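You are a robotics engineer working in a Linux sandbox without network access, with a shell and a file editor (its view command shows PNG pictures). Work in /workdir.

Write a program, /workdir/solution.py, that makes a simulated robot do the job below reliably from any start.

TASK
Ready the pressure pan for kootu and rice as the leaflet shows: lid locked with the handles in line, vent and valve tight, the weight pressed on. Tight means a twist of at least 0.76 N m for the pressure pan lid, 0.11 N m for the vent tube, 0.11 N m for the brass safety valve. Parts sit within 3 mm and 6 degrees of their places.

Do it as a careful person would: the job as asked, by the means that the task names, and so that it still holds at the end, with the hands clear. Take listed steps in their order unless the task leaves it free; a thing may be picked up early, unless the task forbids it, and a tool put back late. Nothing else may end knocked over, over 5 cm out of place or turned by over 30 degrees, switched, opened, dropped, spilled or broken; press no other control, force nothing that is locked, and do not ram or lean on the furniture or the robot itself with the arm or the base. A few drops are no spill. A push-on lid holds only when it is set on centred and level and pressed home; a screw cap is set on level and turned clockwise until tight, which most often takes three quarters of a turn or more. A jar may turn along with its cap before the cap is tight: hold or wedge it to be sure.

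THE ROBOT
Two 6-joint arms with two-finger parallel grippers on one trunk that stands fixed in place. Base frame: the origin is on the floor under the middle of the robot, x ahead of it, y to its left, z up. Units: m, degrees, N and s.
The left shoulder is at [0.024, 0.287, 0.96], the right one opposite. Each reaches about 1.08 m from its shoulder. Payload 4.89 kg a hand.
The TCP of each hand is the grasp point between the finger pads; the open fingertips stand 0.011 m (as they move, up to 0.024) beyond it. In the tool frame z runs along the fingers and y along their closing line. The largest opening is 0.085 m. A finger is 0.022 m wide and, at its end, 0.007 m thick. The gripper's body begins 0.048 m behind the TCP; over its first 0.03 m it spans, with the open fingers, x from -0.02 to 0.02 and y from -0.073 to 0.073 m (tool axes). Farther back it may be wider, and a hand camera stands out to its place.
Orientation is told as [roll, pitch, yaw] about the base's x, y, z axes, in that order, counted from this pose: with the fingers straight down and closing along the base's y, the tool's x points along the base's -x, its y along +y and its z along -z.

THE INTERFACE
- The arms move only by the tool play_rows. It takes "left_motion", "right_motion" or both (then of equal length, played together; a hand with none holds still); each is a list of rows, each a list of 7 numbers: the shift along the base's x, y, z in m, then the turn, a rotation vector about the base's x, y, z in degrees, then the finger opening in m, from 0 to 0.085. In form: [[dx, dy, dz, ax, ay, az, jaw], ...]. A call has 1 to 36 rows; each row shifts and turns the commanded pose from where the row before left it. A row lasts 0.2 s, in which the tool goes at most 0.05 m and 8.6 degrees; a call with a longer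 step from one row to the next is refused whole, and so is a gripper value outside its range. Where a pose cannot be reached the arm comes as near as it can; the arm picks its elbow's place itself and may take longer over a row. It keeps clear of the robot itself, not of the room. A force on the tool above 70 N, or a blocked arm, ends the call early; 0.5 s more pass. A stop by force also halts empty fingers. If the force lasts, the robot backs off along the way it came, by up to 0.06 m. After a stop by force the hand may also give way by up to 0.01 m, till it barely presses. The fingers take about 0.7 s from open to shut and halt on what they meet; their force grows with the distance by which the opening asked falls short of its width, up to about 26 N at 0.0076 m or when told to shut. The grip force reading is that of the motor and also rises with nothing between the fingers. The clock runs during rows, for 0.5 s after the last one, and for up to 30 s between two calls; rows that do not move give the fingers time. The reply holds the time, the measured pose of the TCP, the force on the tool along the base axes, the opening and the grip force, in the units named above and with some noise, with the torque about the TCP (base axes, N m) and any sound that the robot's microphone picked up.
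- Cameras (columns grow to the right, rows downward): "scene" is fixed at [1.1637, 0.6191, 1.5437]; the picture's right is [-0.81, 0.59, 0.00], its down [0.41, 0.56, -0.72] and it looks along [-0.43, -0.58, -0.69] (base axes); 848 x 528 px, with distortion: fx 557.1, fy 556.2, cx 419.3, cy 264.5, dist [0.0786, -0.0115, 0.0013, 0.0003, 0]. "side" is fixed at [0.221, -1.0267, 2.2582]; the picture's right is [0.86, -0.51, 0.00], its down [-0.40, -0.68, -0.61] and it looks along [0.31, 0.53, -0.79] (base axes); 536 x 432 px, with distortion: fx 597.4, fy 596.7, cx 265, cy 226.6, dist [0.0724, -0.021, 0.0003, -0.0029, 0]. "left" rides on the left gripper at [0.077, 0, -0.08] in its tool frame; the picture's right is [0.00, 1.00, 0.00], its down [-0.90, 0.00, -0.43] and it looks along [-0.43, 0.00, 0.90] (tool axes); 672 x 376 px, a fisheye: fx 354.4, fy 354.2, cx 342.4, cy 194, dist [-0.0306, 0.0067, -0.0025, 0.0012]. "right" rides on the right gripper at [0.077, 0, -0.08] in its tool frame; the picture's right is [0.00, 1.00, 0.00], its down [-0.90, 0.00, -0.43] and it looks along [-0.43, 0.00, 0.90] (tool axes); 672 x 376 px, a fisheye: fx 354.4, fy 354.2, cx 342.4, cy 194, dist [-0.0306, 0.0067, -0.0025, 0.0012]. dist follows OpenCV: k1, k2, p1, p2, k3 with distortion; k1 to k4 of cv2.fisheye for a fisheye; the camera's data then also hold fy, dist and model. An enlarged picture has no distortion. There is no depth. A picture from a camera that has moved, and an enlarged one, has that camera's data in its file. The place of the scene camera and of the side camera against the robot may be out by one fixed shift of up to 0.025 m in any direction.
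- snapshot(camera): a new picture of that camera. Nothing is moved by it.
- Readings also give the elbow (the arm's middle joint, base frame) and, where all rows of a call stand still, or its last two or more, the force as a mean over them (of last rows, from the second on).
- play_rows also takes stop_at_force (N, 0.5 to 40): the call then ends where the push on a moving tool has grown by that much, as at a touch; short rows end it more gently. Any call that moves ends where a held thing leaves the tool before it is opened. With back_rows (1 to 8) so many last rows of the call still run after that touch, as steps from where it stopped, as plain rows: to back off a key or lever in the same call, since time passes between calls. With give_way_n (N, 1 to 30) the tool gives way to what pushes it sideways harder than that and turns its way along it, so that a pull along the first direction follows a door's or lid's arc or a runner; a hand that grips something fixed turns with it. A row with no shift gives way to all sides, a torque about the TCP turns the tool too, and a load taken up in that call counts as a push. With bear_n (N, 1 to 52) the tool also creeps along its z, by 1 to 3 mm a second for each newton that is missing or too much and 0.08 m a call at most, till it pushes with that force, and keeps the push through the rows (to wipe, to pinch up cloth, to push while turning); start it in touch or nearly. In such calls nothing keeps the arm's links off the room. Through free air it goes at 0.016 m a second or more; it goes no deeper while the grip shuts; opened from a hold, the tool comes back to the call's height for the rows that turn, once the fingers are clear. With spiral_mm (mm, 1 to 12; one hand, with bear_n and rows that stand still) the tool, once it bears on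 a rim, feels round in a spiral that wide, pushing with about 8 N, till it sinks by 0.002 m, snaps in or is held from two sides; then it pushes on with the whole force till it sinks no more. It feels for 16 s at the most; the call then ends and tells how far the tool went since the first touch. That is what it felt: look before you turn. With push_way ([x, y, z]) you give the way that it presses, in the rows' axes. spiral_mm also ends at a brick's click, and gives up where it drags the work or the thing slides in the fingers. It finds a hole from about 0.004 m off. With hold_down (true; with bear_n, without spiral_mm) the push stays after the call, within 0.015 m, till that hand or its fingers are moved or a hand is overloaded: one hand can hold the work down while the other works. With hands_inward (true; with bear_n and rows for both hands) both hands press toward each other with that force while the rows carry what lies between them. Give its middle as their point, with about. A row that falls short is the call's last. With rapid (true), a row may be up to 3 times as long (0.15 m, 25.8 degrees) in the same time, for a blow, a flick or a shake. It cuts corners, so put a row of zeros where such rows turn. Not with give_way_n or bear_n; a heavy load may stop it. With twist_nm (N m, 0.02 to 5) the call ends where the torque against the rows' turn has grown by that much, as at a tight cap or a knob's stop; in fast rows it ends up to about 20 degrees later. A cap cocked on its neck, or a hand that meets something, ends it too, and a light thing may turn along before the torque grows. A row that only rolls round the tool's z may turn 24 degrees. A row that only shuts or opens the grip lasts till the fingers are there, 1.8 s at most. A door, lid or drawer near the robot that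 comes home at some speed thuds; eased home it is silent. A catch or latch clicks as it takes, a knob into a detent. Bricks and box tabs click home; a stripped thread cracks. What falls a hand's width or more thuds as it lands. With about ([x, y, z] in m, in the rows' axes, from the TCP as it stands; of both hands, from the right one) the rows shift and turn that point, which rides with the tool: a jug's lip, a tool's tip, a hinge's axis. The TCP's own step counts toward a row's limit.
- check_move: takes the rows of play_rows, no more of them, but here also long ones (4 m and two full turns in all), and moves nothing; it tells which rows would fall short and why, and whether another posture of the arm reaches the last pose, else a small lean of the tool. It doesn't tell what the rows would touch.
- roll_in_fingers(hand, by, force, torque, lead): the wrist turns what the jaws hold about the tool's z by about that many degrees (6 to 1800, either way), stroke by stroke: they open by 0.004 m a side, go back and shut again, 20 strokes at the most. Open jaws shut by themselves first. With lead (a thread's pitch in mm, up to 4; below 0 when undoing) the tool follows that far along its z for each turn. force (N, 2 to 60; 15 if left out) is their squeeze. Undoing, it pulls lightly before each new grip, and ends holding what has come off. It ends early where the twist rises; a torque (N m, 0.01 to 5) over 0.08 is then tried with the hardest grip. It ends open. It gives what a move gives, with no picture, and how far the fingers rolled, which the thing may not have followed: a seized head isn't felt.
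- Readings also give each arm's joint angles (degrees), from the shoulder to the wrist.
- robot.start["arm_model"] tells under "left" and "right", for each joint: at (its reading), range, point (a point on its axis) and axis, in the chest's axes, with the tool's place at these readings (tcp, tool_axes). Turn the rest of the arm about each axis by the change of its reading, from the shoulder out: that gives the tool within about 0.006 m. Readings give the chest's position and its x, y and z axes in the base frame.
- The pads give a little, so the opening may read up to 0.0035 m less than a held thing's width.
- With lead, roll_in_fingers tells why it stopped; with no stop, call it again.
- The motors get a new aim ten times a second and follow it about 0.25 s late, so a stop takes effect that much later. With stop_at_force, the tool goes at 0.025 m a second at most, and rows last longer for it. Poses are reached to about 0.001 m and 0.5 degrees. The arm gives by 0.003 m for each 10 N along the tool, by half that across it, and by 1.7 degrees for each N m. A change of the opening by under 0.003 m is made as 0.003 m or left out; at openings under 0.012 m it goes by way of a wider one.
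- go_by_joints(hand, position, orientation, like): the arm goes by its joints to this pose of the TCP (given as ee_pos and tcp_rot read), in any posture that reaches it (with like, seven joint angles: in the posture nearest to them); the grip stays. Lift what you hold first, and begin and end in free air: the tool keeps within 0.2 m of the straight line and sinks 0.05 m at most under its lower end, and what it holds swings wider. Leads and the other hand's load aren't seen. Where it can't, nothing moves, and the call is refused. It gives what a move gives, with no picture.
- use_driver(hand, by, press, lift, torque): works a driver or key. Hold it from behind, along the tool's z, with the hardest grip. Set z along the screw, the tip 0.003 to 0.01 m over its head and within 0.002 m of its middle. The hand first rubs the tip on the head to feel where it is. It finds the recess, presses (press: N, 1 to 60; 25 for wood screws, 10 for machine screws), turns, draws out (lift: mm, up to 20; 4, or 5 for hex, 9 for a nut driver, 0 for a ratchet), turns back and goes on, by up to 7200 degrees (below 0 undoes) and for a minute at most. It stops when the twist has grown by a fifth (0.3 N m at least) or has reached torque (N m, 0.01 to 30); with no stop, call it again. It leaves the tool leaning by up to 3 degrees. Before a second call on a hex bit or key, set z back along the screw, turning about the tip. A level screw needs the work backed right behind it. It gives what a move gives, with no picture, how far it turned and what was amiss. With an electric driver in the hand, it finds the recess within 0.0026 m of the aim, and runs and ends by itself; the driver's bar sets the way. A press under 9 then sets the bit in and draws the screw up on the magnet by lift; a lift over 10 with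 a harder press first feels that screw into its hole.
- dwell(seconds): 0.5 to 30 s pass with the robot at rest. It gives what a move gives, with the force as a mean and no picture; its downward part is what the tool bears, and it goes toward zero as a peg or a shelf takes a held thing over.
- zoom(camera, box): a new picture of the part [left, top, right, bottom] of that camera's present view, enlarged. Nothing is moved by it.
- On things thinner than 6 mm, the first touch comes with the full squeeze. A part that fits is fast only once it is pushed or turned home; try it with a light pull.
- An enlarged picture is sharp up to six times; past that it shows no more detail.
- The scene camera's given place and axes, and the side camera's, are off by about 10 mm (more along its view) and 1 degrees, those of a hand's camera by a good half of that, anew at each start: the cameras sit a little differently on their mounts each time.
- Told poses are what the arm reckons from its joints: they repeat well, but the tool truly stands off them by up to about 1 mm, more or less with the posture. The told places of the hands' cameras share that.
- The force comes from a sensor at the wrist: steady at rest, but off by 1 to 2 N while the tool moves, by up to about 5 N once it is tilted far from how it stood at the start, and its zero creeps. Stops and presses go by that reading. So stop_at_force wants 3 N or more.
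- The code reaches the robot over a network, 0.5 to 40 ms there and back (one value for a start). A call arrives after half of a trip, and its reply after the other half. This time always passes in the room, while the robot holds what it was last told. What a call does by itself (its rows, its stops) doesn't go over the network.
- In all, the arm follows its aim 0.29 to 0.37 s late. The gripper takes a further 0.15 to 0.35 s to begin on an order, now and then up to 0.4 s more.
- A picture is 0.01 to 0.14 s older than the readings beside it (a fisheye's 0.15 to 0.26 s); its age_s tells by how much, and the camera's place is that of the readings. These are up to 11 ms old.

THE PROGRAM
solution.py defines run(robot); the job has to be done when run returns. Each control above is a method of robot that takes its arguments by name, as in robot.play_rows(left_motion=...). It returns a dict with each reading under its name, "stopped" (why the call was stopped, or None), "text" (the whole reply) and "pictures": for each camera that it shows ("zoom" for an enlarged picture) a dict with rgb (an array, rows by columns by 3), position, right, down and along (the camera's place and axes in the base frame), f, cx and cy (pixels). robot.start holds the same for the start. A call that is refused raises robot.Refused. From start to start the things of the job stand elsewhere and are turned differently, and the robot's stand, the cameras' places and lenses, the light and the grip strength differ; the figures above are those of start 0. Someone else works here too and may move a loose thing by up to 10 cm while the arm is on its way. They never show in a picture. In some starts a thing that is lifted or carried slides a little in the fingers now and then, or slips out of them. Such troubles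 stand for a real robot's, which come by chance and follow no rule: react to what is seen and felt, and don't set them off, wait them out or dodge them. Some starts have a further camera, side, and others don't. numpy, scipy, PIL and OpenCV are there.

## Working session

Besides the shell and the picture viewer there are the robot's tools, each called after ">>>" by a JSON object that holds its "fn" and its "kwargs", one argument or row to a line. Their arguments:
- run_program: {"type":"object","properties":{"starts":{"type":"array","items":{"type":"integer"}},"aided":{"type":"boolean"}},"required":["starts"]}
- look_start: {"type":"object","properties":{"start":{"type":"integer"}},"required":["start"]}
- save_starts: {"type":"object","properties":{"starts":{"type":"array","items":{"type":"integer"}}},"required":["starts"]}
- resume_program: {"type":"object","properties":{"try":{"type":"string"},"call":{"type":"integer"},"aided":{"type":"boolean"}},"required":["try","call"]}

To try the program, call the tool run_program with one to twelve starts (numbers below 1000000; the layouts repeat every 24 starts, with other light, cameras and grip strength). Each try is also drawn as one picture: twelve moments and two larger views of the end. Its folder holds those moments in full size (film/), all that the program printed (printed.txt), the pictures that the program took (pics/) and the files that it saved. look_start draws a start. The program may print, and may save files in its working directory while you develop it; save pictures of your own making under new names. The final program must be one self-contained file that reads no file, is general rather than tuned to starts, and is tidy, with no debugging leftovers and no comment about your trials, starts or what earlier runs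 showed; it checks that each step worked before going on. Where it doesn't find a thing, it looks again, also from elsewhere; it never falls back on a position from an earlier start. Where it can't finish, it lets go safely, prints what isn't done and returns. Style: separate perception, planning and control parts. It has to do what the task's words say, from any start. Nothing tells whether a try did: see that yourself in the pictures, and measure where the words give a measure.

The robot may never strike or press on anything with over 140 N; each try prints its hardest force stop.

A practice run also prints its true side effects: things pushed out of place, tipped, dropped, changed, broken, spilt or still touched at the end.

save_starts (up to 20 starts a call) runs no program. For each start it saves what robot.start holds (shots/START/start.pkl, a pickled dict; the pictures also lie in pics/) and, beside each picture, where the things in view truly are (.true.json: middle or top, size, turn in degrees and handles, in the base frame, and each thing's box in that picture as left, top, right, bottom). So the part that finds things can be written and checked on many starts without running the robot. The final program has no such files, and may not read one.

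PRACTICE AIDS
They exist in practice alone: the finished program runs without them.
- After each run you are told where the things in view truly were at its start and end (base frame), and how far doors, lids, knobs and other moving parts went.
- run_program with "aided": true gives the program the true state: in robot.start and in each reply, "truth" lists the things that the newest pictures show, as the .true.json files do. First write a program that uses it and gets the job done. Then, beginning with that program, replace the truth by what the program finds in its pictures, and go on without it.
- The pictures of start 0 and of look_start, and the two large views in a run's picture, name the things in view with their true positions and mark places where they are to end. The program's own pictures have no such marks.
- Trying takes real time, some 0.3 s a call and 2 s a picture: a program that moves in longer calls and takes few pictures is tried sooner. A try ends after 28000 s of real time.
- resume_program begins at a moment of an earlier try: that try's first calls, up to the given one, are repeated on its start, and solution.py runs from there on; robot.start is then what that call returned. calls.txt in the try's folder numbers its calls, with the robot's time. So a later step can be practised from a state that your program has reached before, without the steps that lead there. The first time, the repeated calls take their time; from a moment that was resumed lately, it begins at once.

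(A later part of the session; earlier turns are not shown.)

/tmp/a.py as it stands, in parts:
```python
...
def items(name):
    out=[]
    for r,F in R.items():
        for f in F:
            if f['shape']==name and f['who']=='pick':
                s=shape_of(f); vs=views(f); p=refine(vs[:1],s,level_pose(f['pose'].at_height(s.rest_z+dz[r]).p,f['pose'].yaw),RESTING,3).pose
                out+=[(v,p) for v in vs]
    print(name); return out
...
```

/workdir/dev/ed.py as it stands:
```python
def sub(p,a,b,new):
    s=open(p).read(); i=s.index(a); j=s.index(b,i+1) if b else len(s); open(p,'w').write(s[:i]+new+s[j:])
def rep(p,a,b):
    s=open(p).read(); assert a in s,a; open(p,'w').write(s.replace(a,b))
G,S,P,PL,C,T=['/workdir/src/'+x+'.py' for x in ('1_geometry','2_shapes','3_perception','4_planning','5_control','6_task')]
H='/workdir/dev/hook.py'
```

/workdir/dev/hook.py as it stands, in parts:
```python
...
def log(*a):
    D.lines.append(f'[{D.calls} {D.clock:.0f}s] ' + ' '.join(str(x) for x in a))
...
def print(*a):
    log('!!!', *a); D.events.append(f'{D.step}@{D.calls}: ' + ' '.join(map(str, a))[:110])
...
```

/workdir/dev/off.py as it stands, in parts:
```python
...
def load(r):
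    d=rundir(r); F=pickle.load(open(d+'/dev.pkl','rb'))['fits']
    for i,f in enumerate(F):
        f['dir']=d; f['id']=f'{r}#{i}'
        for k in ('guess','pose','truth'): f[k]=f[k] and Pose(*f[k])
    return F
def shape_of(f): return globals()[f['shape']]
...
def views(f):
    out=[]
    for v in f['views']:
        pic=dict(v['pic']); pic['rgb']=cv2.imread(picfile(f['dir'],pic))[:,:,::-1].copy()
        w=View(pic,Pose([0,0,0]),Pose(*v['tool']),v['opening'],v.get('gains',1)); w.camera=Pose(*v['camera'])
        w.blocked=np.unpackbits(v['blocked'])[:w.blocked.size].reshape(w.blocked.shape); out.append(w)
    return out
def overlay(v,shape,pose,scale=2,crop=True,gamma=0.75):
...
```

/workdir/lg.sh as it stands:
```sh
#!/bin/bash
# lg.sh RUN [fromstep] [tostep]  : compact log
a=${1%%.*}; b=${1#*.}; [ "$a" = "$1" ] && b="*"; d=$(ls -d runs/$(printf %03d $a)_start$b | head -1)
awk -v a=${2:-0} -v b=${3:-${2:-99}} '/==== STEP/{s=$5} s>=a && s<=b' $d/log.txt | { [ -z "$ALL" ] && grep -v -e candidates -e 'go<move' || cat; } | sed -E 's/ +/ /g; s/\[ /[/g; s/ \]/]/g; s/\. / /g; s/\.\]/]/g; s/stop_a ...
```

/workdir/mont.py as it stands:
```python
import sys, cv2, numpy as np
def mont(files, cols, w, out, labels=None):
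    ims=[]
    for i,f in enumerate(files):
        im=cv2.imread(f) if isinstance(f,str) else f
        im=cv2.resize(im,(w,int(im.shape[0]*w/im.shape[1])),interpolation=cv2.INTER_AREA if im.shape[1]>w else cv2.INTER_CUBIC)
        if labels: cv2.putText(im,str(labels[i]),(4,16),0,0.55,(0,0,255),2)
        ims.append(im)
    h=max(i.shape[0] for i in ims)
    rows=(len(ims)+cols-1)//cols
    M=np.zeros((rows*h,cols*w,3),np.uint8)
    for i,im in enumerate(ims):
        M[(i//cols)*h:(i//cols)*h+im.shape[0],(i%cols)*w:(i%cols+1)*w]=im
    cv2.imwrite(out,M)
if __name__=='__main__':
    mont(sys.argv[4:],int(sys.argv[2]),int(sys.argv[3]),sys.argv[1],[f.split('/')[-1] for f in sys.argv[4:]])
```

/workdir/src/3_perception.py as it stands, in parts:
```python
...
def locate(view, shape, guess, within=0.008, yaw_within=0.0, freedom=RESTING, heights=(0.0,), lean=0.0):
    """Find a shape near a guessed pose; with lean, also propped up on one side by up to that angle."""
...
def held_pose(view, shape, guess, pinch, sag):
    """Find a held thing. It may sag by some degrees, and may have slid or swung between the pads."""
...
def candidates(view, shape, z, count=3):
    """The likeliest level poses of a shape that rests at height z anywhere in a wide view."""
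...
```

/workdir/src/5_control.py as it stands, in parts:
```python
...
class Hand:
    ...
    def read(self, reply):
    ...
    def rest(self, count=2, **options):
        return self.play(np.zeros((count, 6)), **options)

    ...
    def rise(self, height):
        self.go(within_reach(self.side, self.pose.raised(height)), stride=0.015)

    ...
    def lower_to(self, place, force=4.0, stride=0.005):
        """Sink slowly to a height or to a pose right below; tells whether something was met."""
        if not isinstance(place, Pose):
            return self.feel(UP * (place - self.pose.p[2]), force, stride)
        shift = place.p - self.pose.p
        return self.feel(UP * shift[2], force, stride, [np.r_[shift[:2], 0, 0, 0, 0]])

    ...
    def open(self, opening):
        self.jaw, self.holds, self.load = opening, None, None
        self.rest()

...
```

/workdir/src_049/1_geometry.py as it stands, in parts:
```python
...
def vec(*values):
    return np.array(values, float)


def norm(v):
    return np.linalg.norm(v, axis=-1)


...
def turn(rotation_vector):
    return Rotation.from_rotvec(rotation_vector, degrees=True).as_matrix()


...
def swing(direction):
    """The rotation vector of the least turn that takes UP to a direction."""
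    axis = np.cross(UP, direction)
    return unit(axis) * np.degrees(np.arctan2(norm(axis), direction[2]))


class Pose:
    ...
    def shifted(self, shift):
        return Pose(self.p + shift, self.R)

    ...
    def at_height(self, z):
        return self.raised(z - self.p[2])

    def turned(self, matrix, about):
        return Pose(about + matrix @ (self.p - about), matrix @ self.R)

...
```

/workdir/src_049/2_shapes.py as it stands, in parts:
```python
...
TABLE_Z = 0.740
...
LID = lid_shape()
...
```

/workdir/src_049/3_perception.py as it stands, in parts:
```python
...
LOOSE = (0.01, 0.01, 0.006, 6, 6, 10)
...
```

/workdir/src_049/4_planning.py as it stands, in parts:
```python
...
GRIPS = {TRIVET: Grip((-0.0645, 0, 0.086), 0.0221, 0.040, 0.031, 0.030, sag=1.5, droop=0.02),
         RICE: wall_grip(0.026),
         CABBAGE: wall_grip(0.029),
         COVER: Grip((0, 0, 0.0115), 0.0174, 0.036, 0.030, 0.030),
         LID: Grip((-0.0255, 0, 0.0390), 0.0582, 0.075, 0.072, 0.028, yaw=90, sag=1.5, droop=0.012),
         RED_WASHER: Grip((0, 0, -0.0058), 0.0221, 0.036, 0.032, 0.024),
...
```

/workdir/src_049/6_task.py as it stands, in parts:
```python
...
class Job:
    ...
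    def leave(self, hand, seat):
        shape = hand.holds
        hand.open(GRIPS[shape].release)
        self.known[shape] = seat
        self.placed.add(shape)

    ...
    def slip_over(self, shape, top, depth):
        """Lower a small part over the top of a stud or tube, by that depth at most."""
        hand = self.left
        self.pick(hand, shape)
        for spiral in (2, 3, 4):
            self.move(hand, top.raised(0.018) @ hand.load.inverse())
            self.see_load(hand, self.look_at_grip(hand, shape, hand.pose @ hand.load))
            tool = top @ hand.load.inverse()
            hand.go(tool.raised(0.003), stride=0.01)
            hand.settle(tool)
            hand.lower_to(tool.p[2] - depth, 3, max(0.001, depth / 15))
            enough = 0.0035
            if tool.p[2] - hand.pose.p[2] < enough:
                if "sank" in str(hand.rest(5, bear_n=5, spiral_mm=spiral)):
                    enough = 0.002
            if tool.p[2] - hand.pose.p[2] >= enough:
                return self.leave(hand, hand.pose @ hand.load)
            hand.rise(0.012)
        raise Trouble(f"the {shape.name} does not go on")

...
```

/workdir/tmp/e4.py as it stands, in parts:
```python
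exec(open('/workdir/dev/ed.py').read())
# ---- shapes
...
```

View /workdir/tmp/a.png

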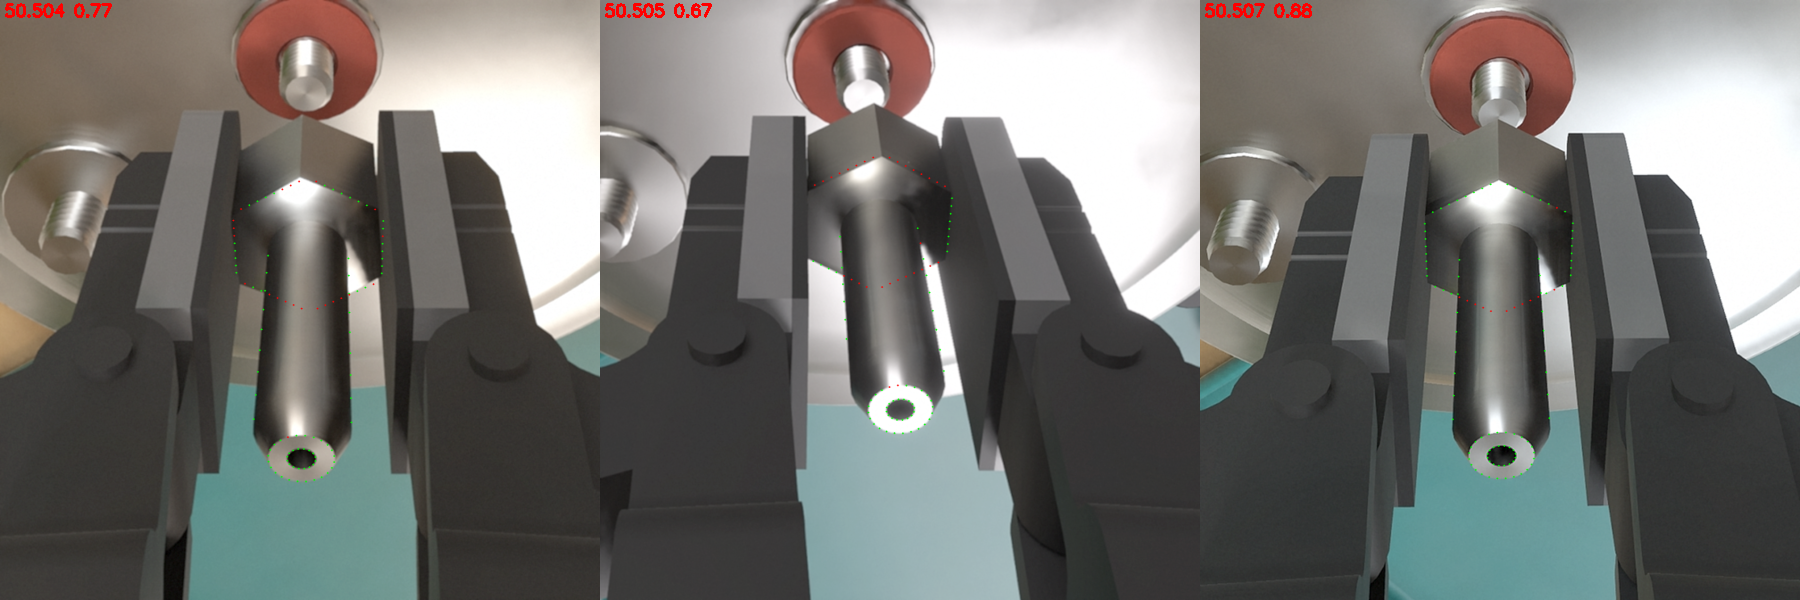

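```bash
cd /workdir && for d in runs/0{30,41,43,50}_*; do echo -n "$(basename $d):$(ls $d/pics 2>/dev/null| wc -l) "; done; echo; cat > dev/slid.py <<'E'
import sys; sys.path.insert(0,'/workdir/dev')
from off import *
cv2.setNumThreads(1)
names=sys.argv[1].split(','); rng=np.random.default_rng(1)
for r in sys.argv[2:]:
    for f in load(r):
        if f['kind']!='held_pose' or f['shape'] not in names: continue
        s=shape_of(f); v=views(f)[0]; pinch=v.tool@GRIPS[s].pinch
        g=held_pose(v,s,f['guess'],pinch,GRIPS[s].sag); out=[]
        for k in range(6):
            a=rng.uniform(0,2*np.pi); d=rng.uniform(0.001,0.004); sh=v.tool.R@vec(d*np.cos(a),0,d*np.sin(a)); ang=rng.uniform(-6,6)*(k%2)
            guess=g.pose.shifted(-sh).turned(turn(pinch.R@vec(0,ang,0)),pinch.p)
            h=held_pose(v,s,guess,pinch,GRIPS[s].sag); e=(h.pose.p-g.pose.p)@v.tool.R*1e3
            if norm(e[:2])>0.6 or abs(e[2])>1.0: out.append('e%.2f %s'%(h.edges,np.round(e,1)))
        print(f['id'],f['shape'],'e%.2f'%g.edges,'BAD' if out else '',*out,flush=True)
E
export OMP_NUM_THREADS=1 OPENBLAS_NUM_THREADS=1
python3 dev/slid.py VENT,VALVE,WEIGHT,RED_WASHER,BLACK_WASHER 50.504 50.505 50.507 50.508 50.509 > tmp/s1.txt 2>&1 &
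python3 dev/slid.py VENT,VALVE,WEIGHT,RED_WASHER,BLACK_WASHER 50.510 50.511 50.513 50.514 50.515 > tmp/s2.txt 2>&1; wait; cat tmp/s1.txt tmp/s2.txt | sort -k2,2
```

```text
030_start240:0 030_start241:0 030_start242:0 030_start243:0 030_start244:0 030_start245:0 030_start246:0 030_start247:0 030_start248:0 030_start249:0 030_start250:0 030_start251:0 041_start408:0 041_start409:0 041_start410:0 041_start411:0 041_start412:0 041_start413:0 041_start414:0 041_start415:0 041_start416:0 041_start417:0 041_start418:0 041_start419:0 043_start420:0 043_start421:0 043_start422:0 043_start423:0 043_start424:0 043_start425:0 043_start426:0 043_start427:0 043_start428:0 043_start429:0 043_start430:0 043_start431:0 050_start504:338 050_start505:186 050_start506:260 050_start507:172 050_start508:174 050_start509:174 050_start510:170 050_start511:168 050_start512:140 050_start513:182 050_start514:162 050_start515:186 
50.505#142 BLACK_WASHER e0.98 BAD e0.73 [-0.6  0.   1. ]
50.507#132 BLACK_WASHER e0.97 BAD e0.98 [ 0.6 -0.  -0.8]
50.508#131 BLACK_WASHER e0.97 BAD e0.70 [ 1.  -0.1 -1.3] e0.98 [-0.7  0.1  0.9] e0.98 [-0.9  0.1  1.2] e0.91 [-0.7  0.   1. ]
50.509#126 BLACK_WASHER e0.98 BAD e0.86 [-1.1  0.   1.2]
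50.510#128 BLACK_WASHER e0.98 
50.511#127 BLACK_WASHER e0.98 BAD e0.98 [ 0.7  0.1 -1. ] e0.94 [ 1.4  0.1 -1.8] e0.98 [-0.9 -0.1  1.1]
50.513#138 BLACK_WASHER e0.98 BAD e0.88 [-0.9 -0.   1.1] e0.98 [ 1.   0.  -1.2]
50.514#121 BLACK_WASHER e0.97 BAD e0.96 [ 0.7  0.1 -0.9] e0.99 [-0.7 -0.1  0.9] e0.77 [ 1.2  0.1 -1.9] e0.84 [-1.   0.   1.4] e0.83 [-1.3 -0.1  1.3]
50.515#141 BLACK_WASHER e0.97 BAD e0.97 [-1.2 -0.1  1.6] e0.98 [-1.3 -0.1  1.7] e0.98 [-1.2 -0.1  1.6]
50.504#132 RED_WASHER e0.97 
50.505#125 RED_WASHER e0.93 BAD e0.95 [-0.6  0.   0.9] e0.93 [-0.8  0.1  1.1]
50.507#115 RED_WASHER e0.97 BAD e0.82 [ 1.4 -0.  -1.8] e0.98 [-1.2 -0.   1.6] e0.98 [-1.2 -0.   1.5] e0.98 [-1.  -0.   1.3]
50.508#114 RED_WASHER e0.96 BAD e0.96 [ 0.8 -0.1 -1.1] e0.75 [-1.4  0.1  1.9]
50.509#109 RED_WASHER e0.98 BAD e0.80 [-1.2 -0.   1. ]
50.510#111 RED_WASHER e0.96 BAD e0.98 [-1.3  0.   1.5] e0.98 [-1.4  0.   1.6]
50.511#110 RED_WASHER e0.98 BAD e0.98 [-1.1 -0.1  1.3] e0.80 [-2.  -0.1  2.1] e0.98 [ 0.9  0.  -1.2]
50.513#117 RED_WASHER e0.97 
50.514#104 RED_WASHER e0.98 BAD e0.98 [ 1.6  0.1 -1.9] e0.98 [ 1.4  0.1 -1.8] e0.98 [ 1.4  0.  -1.8]
50.515#124 RED_WASHER e0.98 BAD e0.98 [-0.7 -0.   0.8]
50.505#147 VALVE e0.74 BAD e0.62 [-1.   0.1  1.4]
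50.507#137 VALVE e0.69 BAD e0.55 [-1.8  0.   2.3] e0.68 [-1.1  0.   0.6] e0.72 [-0.6 -0.   0.3] e0.53 [ 2.1 -0.  -2.5]
50.508#136 VALVE e0.75 
50.509#141 VALVE e0.76 BAD e0.76 [-0.8 -0.   1. ]
50.510#133 VALVE e0.70 BAD e0.59 [ 1.1 -0.  -1.2] e0.60 [ 0.9 -0.  -1. ]
50.511#132 VALVE e0.68 BAD e0.60 [-0.3 -0.1  1.1] e0.73 [-0.9 -0.1  1. ]
50.513#143 VALVE e0.72 BAD e0.73 [-0.9 -0.1  1. ]
50.514#126 VALVE e0.76 BAD e0.64 [-1.7 -0.1  1.2]
50.515#146 VALVE e0.67 BAD e0.73 [-0.7 -0.   0.8] e0.72 [-1.1 -0.1  1.3] e0.73 [-0.8 -0.   0.9] e0.76 [-0.7 -0.   0.7] e0.53 [-2.2 -0.   1.6]
50.504#137 VENT e0.77 BAD e0.69 [-0.9 -0.   0.8]
50.505#130 VENT e0.67 BAD e0.82 [-1.   0.1  0.9] e0.63 [-3.1  0.4  2.7] e0.82 [-1.   0.1  0.8] e0.82 [-1.1  0.2  1.2] e0.82 [-1.   0.1  0.8]
50.507#120 VENT e0.88 
50.508#119 VENT e0.88 BAD e0.69 [-1.2  0.1  1. ] e0.74 [ 1.4 -0.2 -1.2]
50.509#114 VENT e0.86 BAD e0.76 [ 1.  -0.  -0.8] e0.72 [-0.5 -0.   1.3]
50.510#116 VENT e0.85 
50.511#115 VENT e0.86 
50.513#122 VENT e0.85 
50.513#126 VENT e0.87 
50.514#109 VENT e0.88 BAD e0.88 [-0.5 -0.1  1. ]
50.515#129 VENT e0.87 BAD e0.75 [ 1.2  0.1 -1.2]
50.505#155 WEIGHT e0.63 BAD e0.64 [ 0.7 -0.1 -1.4] e0.67 [ 0.3 -0.1 -1.7]
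50.507#145 WEIGHT e0.68 BAD e0.67 [-0.8  0.   0.2] e0.52 [-0.8  0.   2.5]
50.508#144 WEIGHT e0.69 BAD e0.69 [1.  0.1 1.1] e0.67 [-0.8  0.4  3.1]
50.509#149 WEIGHT e0.66 BAD e0.75 [-0.8  0.1  2.6] e0.72 [-0.8  0.1  2.6] e0.74 [-0.8  0.1  2.6] e0.69 [-1.7  0.1  2.5] e0.74 [-0.8  0.1  2.5] e0.75 [-0.8  0.1  2.6]
50.510#141 WEIGHT e0.63 BAD e0.63 [-1.1  0.   2.6] e0.55 [-1.  0.  1.] e0.60 [-0.6  0.   0.4]
50.511#140 WEIGHT e0.66 BAD e0.66 [-0.6 -0.   0.7] e0.69 [-0.6 -0.   0.6]
50.513#151 WEIGHT e0.64 BAD e0.51 [-4.7 -0.1  1.3] e0.68 [-0.7 -0.2  2.5] e0.70 [-0.8 -0.2  2.5] e0.68 [-0.7 -0.2  2.5] e0.70 [-0.8 -0.2  2.5]
50.514#134 WEIGHT e0.65 BAD e0.69 [-0.9 -0.1  1. ] e0.48 [-1.  -0.2  3.5]
50.515#154 WEIGHT e0.70 BAD e0.65 [-4.5  0.1 -5.6] e0.69 [-1.6  0.1 -1.2]
```

```bash
cd /workdir && cat > tmp/dep.py <<'E'
import glob,re,collections,numpy as np
D=collections.defaultdict(list); sp=[]
for d in sorted(glob.glob('runs/0[345]*_start*')):
    if int(d[5:8]) not in (30,41,43,50): continue
    step=None; z0=None
    for l in open(d+'/log.txt'):
        m=re.search(r'==== STEP (\d+)',l)
        if m: step=int(m.group(1))
        def z(l): return float(re.findall(r'\[\s*(-?[\d.]+)\s+(-?[\d.]+)\s+(-?[\d.]+)\s*\]',l)[0][2])
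        if 'go<slip_over' in l: z0=z(l)-3
        if 'lower_to<slip_over' in l: D[step].append(round(z0-z(l),1))
        if 'spiral_mm' in l: sp.append((d[5:],step,round(z0-z(l),1),l[l.index('F ['):][:260]))
for k,v in D.items(): print(k,sorted(v))
for s in sp: print(*s)
E
python3 tmp/dep.py
```

```text
Traceback (most recent call last):
  File "/workdir/tmp/dep.py", line 6, in <module>
    for l in open(d+'/log.txt'):
             ~~~~^^^^^^^^^^^^^^
FileNotFoundError: [Errno 2] No such file or directory: 'runs/030_start240/log.txt'
```

```bash
cd /workdir && ls runs/030_start240 runs/041_start408 runs/043_start420; sed -i "s/    step=None; z0=None/    import os\n    if not os.path.exists(d+'\/log.txt'): continue\n    step=None; z0=None/" tmp/dep.py && python3 tmp/dep.py
```

```text
runs/030_start240:
calls.txt
film.png
printed.txt
solution.py

runs/041_start408:
calls.txt
dev.pkl
film.png
log.txt
printed.txt
solution.py

runs/043_start420:
calls.txt
dev.pkl
film.png
log.txt
printed.txt
solution.py
10 [1.2, 1.4, 1.5, 1.5, 1.6, 1.9, 1.9, 2.4, 2.5, 2.8, 2.8, 3.6, 3.8, 4.1, 4.3, 4.4, 4.5, 4.5, 4.5, 4.6, 4.8, 4.9, 5.0, 5.1, 5.1, 5.2, 5.2, 5.3, 5.3, 5.3, 5.5, 5.6, 5.7, 5.8]
11 [0.6, 0.9, 1.1, 1.4, 1.4, 1.5, 1.7, 2.0, 2.1, 2.5, 2.7, 3.5, 3.5, 3.8, 5.2, 5.4, 5.6, 5.7, 5.8, 5.9, 5.9, 5.9, 6.0, 6.2, 6.2, 6.3, 6.4, 6.5, 6.5, 6.6, 6.6, 6.7, 7.3, 7.7]
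12 [0.4, 0.8, 1.3, 1.4, 1.9, 2.4, 3.5, 4.2, 4.2, 4.5, 4.5, 4.8, 4.8, 4.9, 4.9, 4.9, 5.0, 5.0, 5.0, 5.0, 5.1, 5.1, 5.1, 5.2, 5.2, 5.3, 5.4, 5.4, 5.5, 5.6, 6.0, 6.2, 6.4]
13 [-0.6, 0.6, 0.8, 0.9, 1.3, 1.9, 2.0, 2.3, 2.4, 2.4, 2.6, 3.0, 4.0, 4.0, 4.0, 4.2, 4.3, 4.4, 4.5, 4.5, 4.6, 4.6, 4.6, 4.6, 4.6, 4.7, 4.9, 5.0, 5.0, 5.5, 5.5, 5.6]
14 [0.4, 1.6, 1.8, 2.1, 2.2, 2.6, 2.7, 2.8, 3.1, 3.2, 3.4, 3.5, 3.8, 18.0, 19.9, 20.1, 20.4, 20.5, 20.5, 20.5, 20.6, 20.7, 20.7, 20.8, 20.8, 20.9, 21.0, 21.0, 21.3, 21.5, 21.7, 22.4]
041_start408 13 5.1 F [ 0.5 -0.6  2.8] T [0.03, 0.11, -0.01] {'the left tool went since the first touch': '[0.0004, 0.001, -0.0008]'}  

041_start408 14 21.5 F [-0.6  0.1  1.6] T [0.0, 0.02, 0.0] {'stopped': 'stopped in row 5 (left hand): it sank and bears again, or is held from two sides; the commanded pose is now the measured one', 'the left tool went since the first touch': '[-0.0011, 0.0001, -0.0197]', 'heard':
041_start409 10 2.7 F [-0.2  1.4  5.3] T [-0.14, -0.03, 0.03] {'stopped': 'stopped in row 5 (left hand): it sank and bears again, or is held from two sides; the commanded pose is now the measured one', 'the left tool went since the first touch': '[0.0012, 0.0003, 0.0]'}  

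041_start409 12 5.2 F [-0.5  1.   4.8] T [-0.13, 0.04, 0.01] {'stopped': 'stopped in row 5 (left hand): it sank and bears again, or is held from two sides; the commanded pose is now the measured one', 'the left tool went since the first touch': '[-0.0017, -0.0004, 0.0001]'}  

041_start409 14 19.9 F [-1.2  1.8  1.6] T [-0.19, -0.01, 0.02] {'stopped': 'stopped in row 5 (left hand): it sank and bears again, or is held from two sides; the commanded pose is now the measured one', 'the left tool went since the first touch': '[-0.0005, 0.0001, -0.018]'}  

041_start410 10 6.4 F [-0.1  0.4  4.2] T [-0.07, 0.09, -0.01] {'stopped': 'stopped in row 5 (left hand): it sank and bears again, or is held from two sides; the commanded pose is now the measured one', 'the left tool went since the first touch': '[-0.0016, 0.0, 0.0]'}  

041_start411 10 5.6 F [0.7 0.1 5.3] T [0.0, -0.03, 0.01] {'stopped': 'stopped in row 5 (left hand): it sank and bears again, or is held from two sides; the commanded pose is now the measured one', 'the left tool went since the first touch': '[0.0011, 0.0004, 0.0001]'}  

041_start412 12 5.5 F [-0.2 -0.   4.3] T [0.03, 0.04, -0.01] {'stopped': 'stopped in row 5 (left hand): it sank and bears again, or is held from two sides; the commanded pose is now the measured one', 'the left tool went since the first touch': '[-0.0008, 0.0014, 0.0002]'}  

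041_start412 14 21.1 F [-0.4  0.5  2.8] T [0.06, 0.08, 0.0] {'stopped': 'stopped in row 5 (left hand): it sank and bears again, or is held from two sides; the commanded pose is now the measured one', 'the left tool went since the first touch': '[-0.002, 0.0009, 0.0001]'}  

041_start413 10 5.8 F [ 0.3 -0.3  4.1] T [-0.03, 0.09, 0.01] {'stopped': 'stopped in row 5 (left hand): it sank and bears again, or is held from two sides; the commanded pose is now the measured one', 'the left tool went since the first touch': '[0.0008, -0.0007, 0.0]'}  

041_start413 14 20.6 F [-0.3  0.6  1.9] T [0.04, 0.01, 0.01] {'stopped': 'stopped in row 5 (left hand): it sank and bears again, or is held from two sides; the commanded pose is now the measured one', 'the left tool went since the first touch': '[-0.0009, 0.0015, 0.0]'}  

041_start414 11 7.1 F [0.1 0.7 4.5] T [0.06, 0.06, 0.02] {'stopped': 'stopped in row 5 (left hand): it sank and bears again, or is held from two sides; the commanded pose is now the measured one', 'the left tool went since the first touch': '[-0.0008, 0.0002, -0.0044]'}  

041_start414 13 6.1 F [-0.9  0.7  4. ] T [-0.05, -0.01, 0.03] {'stopped': 'stopped in row 5 (left hand): it sank and bears again, or is held from two sides; the commanded pose is now the measured one', 'the left tool went since the first touch': '[-0.0008, 0.0004, -0.0033]'}  

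041_start414 14 20.4 F [-0.9  0.2  3. ] T [0.03, 0.0, 0.02] {'stopped': 'stopped in row 5 (left hand): it sank and bears again, or is held from two sides; the commanded pose is now the measured one', 'the left tool went since the first touch': '[-0.0021, -0.0002, -0.0001]'}  

041_start415 10 4.7 F [-0.9  0.5  3.9] T [0.07, 0.09, 0.0] {'stopped': 'stopped in row 5 (left hand): it sank and bears again, or is held from two sides; the commanded pose is now the measured one', 'the left tool went since the first touch': '[0.0002, -0.0006, 0.0]'}  

041_start415 14 21.5 F [-1.  -0.3  2.9] T [0.13, 0.16, 0.01] {'the left tool went since the first touch': '[-0.0008, 0.0001, -0.0003]'}  

041_start416 10 5.3 F [-1.  -0.1  4. ] T [0.04, -0.01, 0.01] {'stopped': 'stopped in row 5 (left hand): it sank and bears again, or is held from two sides; the commanded pose is now the measured one', 'the left tool went since the first touch': '[-0.0019, 0.0001, -0.0001]'}  

041_start416 11 6.3 F [-0.7  1.1  4.5] T [0.02, -0.1, 0.02] {'stopped': 'stopped in row 5 (left hand): it sank and bears again, or is held from two sides; the commanded pose is now the measured one', 'the left tool went since the first touch': '[-0.0006, 0.0005, -0.0049]'}  

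041_start416 12 4.7 F [-0.6 -0.6  4.9] T [0.02, -0.03, 0.01] {'stopped': 'stopped in row 5 (left hand): it sank and bears again, or is held from two sides; the commanded pose is now the measured one', 'the left tool went since the first touch': '[-0.0017, -0.0006, 0.0003]'}  

041_start418 13 3.8 F [-0.1 -0.3  4.4] T [0.13, 0.02, -0.02] {'stopped': 'stopped in row 5 (left hand): it sank and bears again, or is held from two sides; the commanded pose is now the measured one', 'the left tool went since the first touch': '[-0.0011, 0.0004, 0.0001]'}  

041_start419 12 4.4 F [-1.1 -0.9  6.1] T [0.23, -0.12, -0.01] {'stopped': 'stopped in row 5 (left hand): it sank and bears again, or is held from two sides; the commanded pose is now the measured one', 'the left tool went since the first touch': '[-0.0002, 0.0013, 0.0001]'}  

041_start419 13 4.2 F [-0.2 -1.3  5.2] T [0.16, -0.1, -0.02] {'stopped': 'stopped in row 5 (left hand): it sank and bears again, or is held from two sides; the commanded pose is now the measured one', 'the left tool went since the first touch': '[0.0002, 0.0013, -0.0002]'}  

043_start420 11 8.0 F [0.2 0.7 4. ] T [0.09, 0.09, 0.01] {'stopped': 'stopped in row 5 (left hand): it sank and bears again, or is held from two sides; the commanded pose is now the measured one', 'the left tool went since the first touch': '[0.0001, 0.0001, -0.0045]'}  

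043_start422 13 2.9 F [-0.8 -0.2  3.9] T [-0.06, 0.0, 0.02] {'stopped': 'stopped in row 5 (left hand): it sank and bears again, or is held from two sides; the commanded pose is now the measured one', 'the left tool went since the first touch': '[-0.0006, -0.0002, -0.0035]'}  

043_start423 11 6.2 F [-1.7  1.2  4.1] T [-0.27, -0.05, 0.02] {'stopped': 'stopped in row 5 (left hand): it sank and bears again, or is held from two sides; the commanded pose is now the measured one', 'the left tool went since the first touch': '[0.0, 0.0001, 0.0]'}  

043_start423 12 5.5 F [0.6 2.  4.9] T [-0.08, 0.16, 0.02] {'stopped': 'stopped in row 5 (left hand): it sank and bears again, or is held from two sides; the commanded pose is now the measured one', 'the left tool went since the first touch': '[0.0008, 0.0001, 0.0]'}  

043_start424 13 5.0 F [0.3 0.5 4. ] T [0.05, 0.09, 0.01] {'stopped': 'stopped in row 5 (left hand): it sank and bears again, or is held from two sides; the commanded pose is now the measured one', 'the left tool went since the first touch': '[-0.0011, 0.0007, 0.0001]'}  

043_start425 11 5.7 F [-1.1  0.4  4.5] T [0.11, 0.07, 0.02] {'stopped': 'stopped in row 5 (left hand): it sank and bears again, or is held from two sides; the commanded pose is now the measured one', 'the left tool went since the first touch': '[-0.0005, 0.0, -0.0045]'}  

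043_start427 11 6.8 F [-2.   0.7  4.4] T [-0.02, -0.09, 0.01] {'stopped': 'stopped in row 5 (left hand): it sank and bears again, or is held from two sides; the commanded pose is now the measured one', 'the left tool went since the first touch': '[-0.0001, 0.0001, 0.0]'}  

043_start427 13 4.7 F [-1.4 -0.4  4.7] T [0.03, 0.0, -0.01] {'stopped': 'stopped in row 5 (left hand): it sank and bears again, or is held from two sides; the commanded pose is now the measured one', 'the left tool went since the first touch': '[-0.0014, 0.0003, 0.0]'}  

043_start427 14 20.7 F [-1.7  0.6  2.2] T [0.01, -0.06, 0.01] {'stopped': 'stopped in row 5 (left hand): it sank and bears again, or is held from two sides; the commanded pose is now the measured one', 'the left tool went since the first touch': '[-0.0008, 0.0006, -0.0184]'}  

043_start428 10 4.9 F [-0.1 -0.6  4.7] T [0.02, 0.14, -0.02] {'stopped': 'stopped in row 5 (left hand): it sank and bears again, or is held from two sides; the commanded pose is now the measured one', 'the left tool went since the first touch': '[-0.0006, -0.0014, 0.0]'}  

043_start428 14 21.0 F [-0.4 -0.7  1.6] T [0.08, 0.1, 0.01] {'stopped': 'stopped in row 5 (left hand): it sank and bears again, or is held from two sides; the commanded pose is now the measured one', 'the left tool went since the first touch': '[-0.0008, -0.0001, -0.0183]'}  

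043_start429 12 4.9 F [-1.3 -0.5  4.5] T [-0.04, -0.15, -0.01] {'stopped': 'stopped in row 5 (left hand): it sank and bears again, or is held from two sides; the commanded pose is now the measured one', 'the left tool went since the first touch': '[-0.0002, -0.0011, -0.0038]'}  

043_start429 13 4.2 F [-1.6  0.2  4. ] T [-0.01, -0.08, 0.01] {'stopped': 'stopped in row 5 (left hand): it sank and bears again, or is held from two sides; the commanded pose is now the measured one', 'the left tool went since the first touch': '[-0.0006, 0.0, -0.0032]'}  

043_start429 14 21.3 F [-2.1  0.5  2.2] T [0.11, -0.09, 0.01] {'stopped': 'stopped in row 5 (left hand): it sank and bears again, or is held from two sides; the commanded pose is now the measured one', 'the left tool went since the first touch': '[-0.0003, 0.0013, 0.0]'}  

043_start430 10 6.4 F [-1.3 -0.8  4.1] T [0.15, 0.06, -0.04] {'stopped': 'stopped in row 5 (left hand): it sank and bears again, or is held from two sides; the commanded pose is now the measured one', 'the left tool went since the first touch': '[0.0005, -0.0007, 0.0]'}  

043_start431 10 6.4 F [-0.6 -0.5  4. ] T [0.07, -0.08, -0.01] {'stopped': 'stopped in row 5 (left hand): it sank and bears again, or is held from two sides; the commanded pose is now the measured one', 'the left tool went since the first touch': '[-0.0014, 0.0001, 0.0]'}  

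043_start431 11 6.3 F [-1.6  0.2  3.9] T [0.08, -0.02, -0.01] {'stopped': 'stopped in row 5 (left hand): it sank and bears again, or is held from two sides; the commanded pose is now the measured one', 'the left tool went since the first touch': '[-0.0002, -0.0003, -0.0046]'}  

043_start431 14 21.1 F [-1.5  0.   0.7] T [0.07, -0.09, -0.01] {'stopped': 'stopped in row 5 (left hand): it sank and bears again, or is held from two sides; the commanded pose is now the measured one', 'the left tool went since the first touch': '[0.0, 0.0, -0.0173]'}  

050_start505 11 4.4 F [0.6 0.4 4.8] T [-0.08, 0.0, 0.04] {'stopped': 'stopped in row 5 (left hand): it sank and bears again, or is held from two sides; the commanded pose is now the measured one', 'the left tool went since the first touch': '[0.0001, 0.0, -0.0002]'}  

050_start507 10 5.8 F [0.1 0.2 4. ] T [-0.07, 0.06, 0.02] {'stopped': 'stopped in row 5 (left hand): it sank and bears again, or is held from two sides; the commanded pose is now the measured one', 'the left tool went since the first touch': '[-0.001, 0.0003, 0.0001]'}  

050_start507 14 20.4 F [-1.1  0.3  2.6] T [-0.13, -0.06, 0.0] {'stopped': 'stopped in row 5 (left hand): it sank and bears again, or is held from two sides; the commanded pose is now the measured one', 'the left tool went since the first touch': '[-0.0008, -0.0011, 0.0]'}  

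050_start508 11 6.2 F [-1.1  0.3  5.8] T [0.03, 0.03, 0.0] {'stopped': 'stopped in row 5 (left hand): it sank and bears again, or is held from two sides; the commanded pose is now the measured one', 'the left tool went since the first touch': '[-0.0004, -0.0001, -0.0045]'}  

050_start508 13 6.0 F [0.  0.9 5.5] T [-0.09, 0.08, -0.01] {'stopped': 'stopped in row 5 (left hand): it sank and bears again, or is held from two sides; the commanded pose is now the measured one', 'the left tool went since the first touch': '[-0.0005, 0.0005, -0.0003]'}  

050_start510 13 4.7 F [0.3 0.5 4.1] T [0.16, 0.11, 0.0] {'stopped': 'stopped in row 5 (left hand): it sank and bears again, or is held from two sides; the commanded pose is now the measured one', 'the left tool went since the first touch': '[-0.001, 0.0004, 0.0001]'}  

050_start511 10 6.2 F [0.  0.3 3.7] T [0.05, 0.01, 0.0] {'stopped': 'stopped in row 5 (left hand): it sank and bears again, or is held from two sides; the commanded pose is now the measured one', 'the left tool went since the first touch': '[-0.0007, 0.0015, -0.0034]'}  

050_start511 11 6.1 F [-0.1 -0.9  3.5] T [0.0, 0.06, 0.02] {'stopped': 'stopped in row 5 (left hand): it sank and bears again, or is held from two sides; the commanded pose is now the measured one', 'the left tool went since the first touch': '[-0.0011, 0.0014, -0.0051]'}  

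050_start511 13 4.2 F [-0.7 -0.3  3.7] T [0.04, 0.0, 0.02] {'stopped': 'stopped in row 5 (left hand): it sank and bears again, or is held from two sides; the commanded pose is now the measured one', 'the left tool went since the first touch': '[-0.0002, 0.0001, -0.0033]'}  

050_start513 11 8.9 F [-0.4  0.9  3.8] T [-0.04, 0.03, 0.01] {'stopped': 'stopped in row 5 (left hand): it sank and bears again, or is held from two sides; the commanded pose is now the measured one', 'the left tool went since the first touch': '[0.0009, 0.0013, -0.0053]'}  

050_start514 10 6.2 F [0.5 1.9 3.9] T [0.03, -0.05, 0.04] {'stopped': 'stopped in row 5 (left hand): it sank and bears again, or is held from two sides; the commanded pose is now the measured one', 'the left tool went since the first touch': '[-0.0002, 0.0005, -0.0025]'}  

050_start514 11 6.5 F [-0.7 -0.8  3.6] T [-0.03, -0.11, 0.04] {'stopped': 'stopped in row 5 (left hand): it sank and bears again, or is held from two sides; the commanded pose is now the measured one', 'the left tool went since the first touch': '[0.0001, 0.0, -0.0001]'}  

050_start515 10 7.0 F [0.2 0.7 4.3] T [0.01, 0.12, 0.02] {'stopped': 'stopped in row 5 (left hand): it sank and bears again, or is held from two sides; the commanded pose is now the measured one', 'the left tool went since the first touch': '[-0.0012, 0.0012, -0.0001]'}  

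050_start515 11 6.8 F [-0.4  0.9  4.5] T [-0.03, 0.12, 0.03] {'stopped': 'stopped in row 5 (left hand): it sank and bears again, or is held from two sides; the commanded pose is now the measured one', 'the left tool went since the first touch': '[-0.0006, 0.0002, -0.0046]'}  

050_start515 14 21.1 F [-0.4  1.1  2.4] T [0.02, 0.15, 0.01] {'stopped': 'stopped in row 5 (left hand): it sank and bears again, or is held from two sides; the commanded pose is now the measured one', 'the left tool went since the first touch': '[-0.0015, 0.001, 0.0001]'}  
```

```bash
cd /workdir && cat > tmp/e10.py <<'E'
exec(open('/workdir/dev/ed.py').read())
sub(T,'            hand.lower_to(tool.p[2] - depth, 3, max(0.001, depth / 15))','            hand.rise(0.012)','''            met = hand.lower_to(tool.p[2] - depth, 3, max(0.001, depth / 15))
            enough = 0.0035
            if met and tool.p[2] - hand.pose.p[2] < 0.0056:         # it may rest on the top
                enough = 0.002 if "sank" in str(hand.rest(5, bear_n=5, spiral_mm=spiral)) else 0.0045
            if tool.p[2] - hand.pose.p[2] >= enough:
                return self.leave(hand, hand.pose @ hand.load)
''')
E
python3 tmp/e10.py; grep -h 'lower_to<slip_over' runs/0{41,43,50}_*/log.txt | grep -v touch | wc -l;  cat > tmp/dep2.py <<'E'
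import glob,re,collections,os
D=collections.defaultdict(list)
for d in sorted(glob.glob('runs/0[45]*_start*')):
    if int(d[5:8]) not in (41,43,50): continue
    for l in open(d+'/log.txt'):
        m=re.search(r'==== STEP (\d+)',l)
        if m: step=int(m.group(1))
        def z(l): return float(re.findall(r'\[\s*(-?[\d.]+)\s+(-?[\d.]+)\s+(-?[\d.]+)\s*\]',l)[0][2])
        if 'go<slip_over' in l: z0=z(l)-3
        if 'lower_to<slip_over' in l: D[step,'touch' in l].append(round(z0-z(l),1))
for k,v in sorted(D.items()):
    if not k[1] or k[0] in (10,12): print(k,sorted(v))
E
python3 tmp/dep2.py; ./lg.sh 50.512 8 | head -34 | cut -c1-200
```

```text
48
(10, False) [4.1, 4.4, 4.5, 4.5, 4.5, 4.6, 4.8, 4.9, 5.0, 5.1, 5.1, 5.2, 5.2, 5.3, 5.3, 5.3, 5.5, 5.6, 5.7, 5.8]
(10, True) [1.2, 1.4, 1.5, 1.5, 1.6, 1.9, 1.9, 2.4, 2.5, 2.8, 2.8, 3.6, 3.8, 4.3]
(11, False) [7.3]
(12, False) [3.5, 4.2, 4.2, 4.5, 4.5, 4.8, 4.8, 4.9, 4.9, 4.9, 5.0, 5.0, 5.0, 5.0, 5.1, 5.1, 5.1, 5.2, 5.2, 5.3, 5.4, 5.4, 5.5, 5.6, 6.0, 6.2, 6.4]
(12, True) [0.4, 0.8, 1.3, 1.4, 1.9, 2.4]
[167 364s] ==== STEP 8 the lid set on
[169 369s] #106 resting_pose PAN 058_zoom [797.1 7.7 740.9] y-178.8 t0.1 e0.82 c0.86 dg [0.5 -0 0.9] 0.4s
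[169 369s] #107 refine PAN 058_zoom [796.9 7.7 741.4] y-178.8 t0.0 e0.76 c0.86 dg [-0.2 0 0.5] 0.0s
[171 373s] #108 resting_pose LID 059_zoom [901.6 375 743.6] y-87.6 t0.1 e0.67 c0.91 dg [0.4 -5.1 -0.4] 1.1s
[173 376s] #109 refine LID 060_left [901.6 375 743.6] y-87.8 t0.2 e0.59 c0.91 dg [-0.1 0 -0.1] 0.1s
[173 376s] #110 locate LID 060_left [901.5 375.2 743.7] y-88.4 t0.4 e0.59 c0.72 dg [-0.1 0.1 0.1] 0.1s
[174 378s] L lower_to<grasp {sf: 4.0} [900.6 400.3 801.4] [-0.1 0 2.4] w75.1 F [0.3 -0.7 0.9] 
[175 380s] L shut<grasp [900.6 400.6 801.8] [-0.2 -0.1 2.4] w58.5 F [0.5 -0.6 0.9] 
[176 382s] L go<rise [901 400.5 826.2] [0.2 -0.1 2.4] w58.5 F [0.3 -0.6 -3.8] 
[177 386s] !!! Trouble: the lid slipped out of the fingers.
[178 388s] L open<recover [819.1 23.6 936.4] [-0.3 0.1 -58] w12.8 F [0.5 -0.4 0.8] 
[179 390s] L go<rise [819.2 23.6 976.1] [-0.3 0 -58] w12.8 F [-0.2 -1.1 0.6] 
[181 393s] #111 locate LID 061_zoom [799.5 9.5 845] y-151.5 t0.0 e0.09 c0.49 dg [1.9 -0.4 0] 0.5s
[181 393s] #112 locate LID 061_zoom [799.6 9.7 845.2] y-162.7 t0.0 e0.09 c0.91 dg [0.1 0.2 0.2] 0.1s
[181 393s] !!! Trouble: the lid is not seen down on the pan.
[182 396s] L go<rise [777.2 9.9 1083.7] [0 0.3 0.1] w84.8 F [-0.1 -0.5 0.2] 
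[184 397s] #113 locate LID 062_zoom [799.5 9.5 844.9] y-151.0 t0.0 e0.09 c0.49 dg [1.9 -0.4 -0.1] 0.5s
[184 397s] #114 locate LID 062_zoom [796 12.4 845.9] y-162.1 t0.0 e0.10 c0.91 dg [-3.5 2.8 1] 0.1s
[184 397s] !!! Trouble: the lid is not seen down on the pan.
[185 400s] L go<rise [777.4 9.9 1083.7] [-0.1 -0.2 0.1] w84.8 F [0 -0.3 0.3] 
[187 401s] #115 locate LID 063_zoom [791.8 15.8 845.4] y-152.6 t0.0 e0.07 c0.91 dg [-5.9 5.9 0.4] 0.4s
[187 401s] #116 locate LID 063_zoom [794.9 12.7 845.8] y-160.2 t0.0 e0.10 c0.91 dg [3.1 -3.1 0.4] 0.1s
[187 401s] !!! Trouble: the lid is not seen down on the pan.
[188 404s] L go<rise [776.9 10.6 1083.7] [-0.1 -0.2 0.1] w84.8 F [0.1 -1.1 0.3] 
[190 406s] #117 locate LID 064_zoom [791.4 15.1 845.2] y-152.7 t0.0 e0.06 c0.91 dg [-6.2 5.2 0.2] 0.5s
[190 406s] #118 locate LID 064_zoom [793.5 12.9 845.8] y-160.2 t0.0 e0.08 c0.89 dg [2.2 -2.2 0.5] 0.1s
[190 406s] !!! Trouble: the lid is not seen down on the pan.
[191 408s] L go<rise [777.2 9.2 1084.1] [0.4 0.1 -0.4] w84.8 F [0.3 -1 0.3] 
[193 410s] #119 locate LID 065_zoom [799.5 10 845.6] y-151.5 t0.0 e0.08 c0.49 dg [1.9 0.1 0.6] 0.5s
[193 410s] #120 locate LID 065_zoom [799.6 10.1 845.6] y-164.0 t0.0 e0.10 c0.91 dg [0.1 0.1 -0] 0.1s
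[193 410s] !!! Trouble: the lid is not seen down on the pan.
[194 412s] L go<rise [777.2 10.1 1083] [-0.1 -0.2 0.1] w84.8 F [0.2 -0.8 -0.1] 
[196 414s] #121 locate LID 066_zoom [795.3 12.2 844.7] y-151.7 t0.0 e0.09 c0.49 dg [-2.3 2.3 -0.3] 0.5s
[196 414s] #122 locate LID 066_zoom [795 12.2 844.6] y-163.8 t0.0 e0.11 c0.89 dg [-0.3 -0 -0] 0.1s
```

```bash
cd /workdir && ls runs/050_start512/film | tail -4; cat runs/050_start512/printed.txt | tail -30 | cut -c1-900; python3 - <<'E'
import sys; sys.path.insert(0,'/workdir')
from mont import mont
import cv2,glob
d='/workdir/runs/050_start512/'
fs=[d+'pics/061_zoom.png']+sorted(glob.glob(d+'film/*'))[-2:]
print(fs)
mont([cv2.imread(f) for f in fs],3,620,'/workdir/tmp/a.png',[f.split('/')[-1] for f in fs])
E
```

```text
08_261s.png
09_310s.png
10_390s.png
11_434s.png
8@177: Trouble: the lid slipped out of the fingers.
8@181: Trouble: the lid is not seen down on the pan.
8@184: Trouble: the lid is not seen down on the pan.
8@187: Trouble: the lid is not seen down on the pan.
8@190: Trouble: the lid is not seen down on the pan.
8@193: Trouble: the lid is not seen down on the pan.
8@196: Trouble: the lid is not seen down on the pan.
8@204: Stopped, since the lid is not seen down on the pan. Not done: the lid set on; the lid locked; the red washer o | calls 204 pics 66 601s
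['/workdir/runs/050_start512/pics/061_zoom.png', '/workdir/runs/050_start512/film/10_390s.png', '/workdir/runs/050_start512/film/11_434s.png'][ WARN:0@0.011] global loadsave.cpp:275 findDecoder imread_('/workdir/runs/050_start512/pics/061_zoom.png'): can't open/read file: check file path/integrity
Traceback (most recent call last):
  File "<stdin>", line 7, in <module>
  File "/workdir/mont.py", line 6, in mont
    im=cv2.resize(im,(w,int(im.shape[0]*w/im.shape[1])),interpolation=cv2.INTER_AREA if im.shape[1]>w else cv2.INTER_CUBIC)
                            ^^^^^^^^
AttributeError: 'NoneType' object has no attribute 'shape'
```

View /workdir/tmp/a.png

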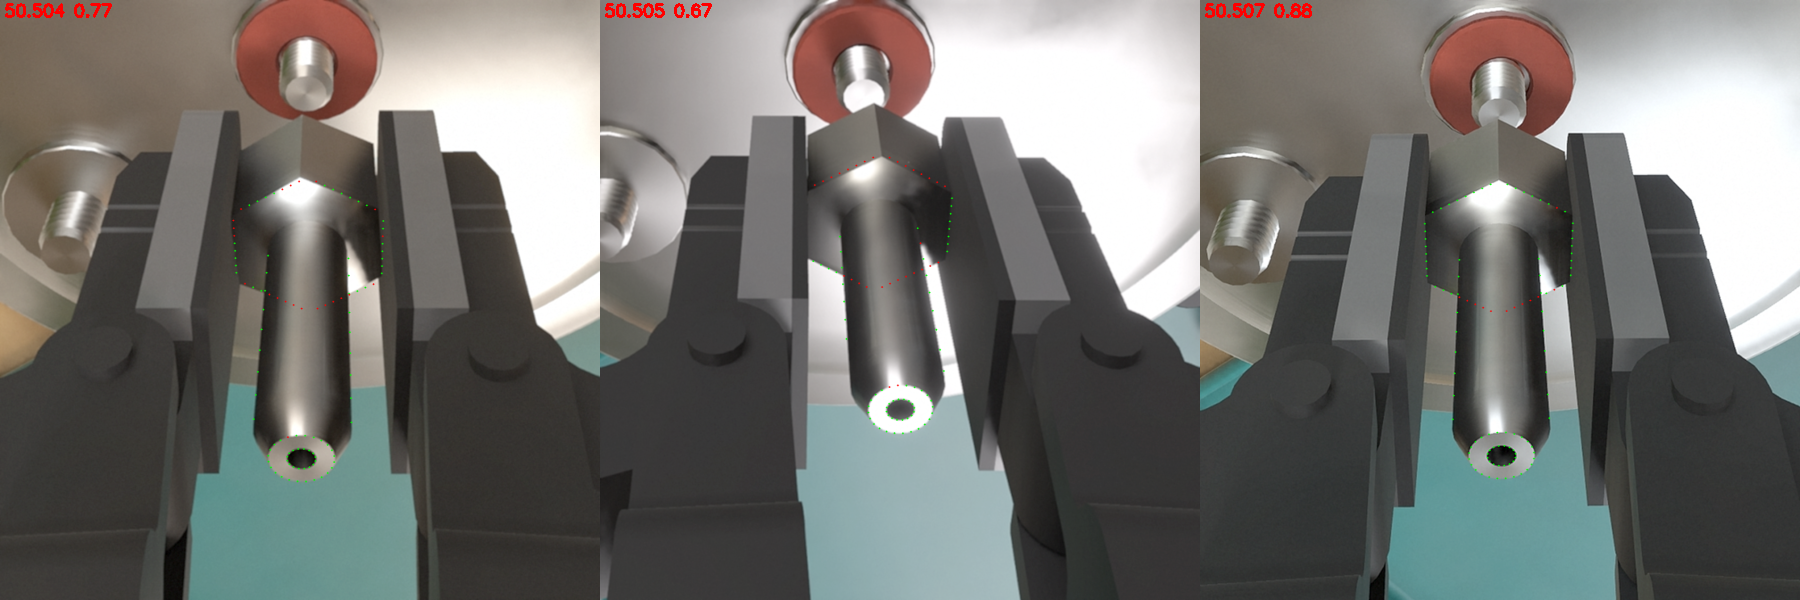

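```bash
cd /workdir && cat > tmp/p1.py <<'E'
import sys; sys.path.insert(0,'/workdir/dev')
from off import *
F=load('50.512'); f=F[111]; v=views(f)[0]
d='/workdir/runs/050_start512/'
t=time.time()
c=candidates(v,LID,TABLE_Z+0.110); print([(x.pose.p*1e3,x.pose.yaw,x.edges,x.colours) for x in c],time.time()-t)
g=c[0].pose
t=time.time()
l=locate(v,LID,g.at_height(TABLE_Z+.108),0.016,6,LOOSE,(0.0,0.004),lean=8); l=locate(v,LID,l.pose,0.002,3,LOOSE); print(l.pose.p*1e3,l.pose.yaw,swing(l.pose.R[:,2]),l.edges,time.time()-t)
mont([overlay(v,LID,c[0].pose,crop=False),overlay(v,LID,l.pose,crop=False),cv2.imread(d+'film/10_390s.png')],3,620,'/workdir/tmp/a.png',['cand','lean','film'])
E
python3 tmp/p1.py
```

```text
[(array([810.56,  49.34, 851.05]), np.float64(-147.32882701490507), np.float64(0.3536078106215646), np.float64(0.9298589780163745)), (array([792.35,  26.93, 850.9 ]), np.float64(-153.00786948343207), np.float64(0.12363398844999983), np.float64(0.9125259345444923)), (array([856.  ,   2.95, 850.1 ]), np.float64(-174.62242796029273), np.float64(0.12943121938667027), np.float64(0.7151163118094177))] 12.821383714675903
[812.26  47.73 850.37] -147.48716423557062 [-5.54  0.36  0.  ] 0.620712363520077 3.2808215618133545
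```

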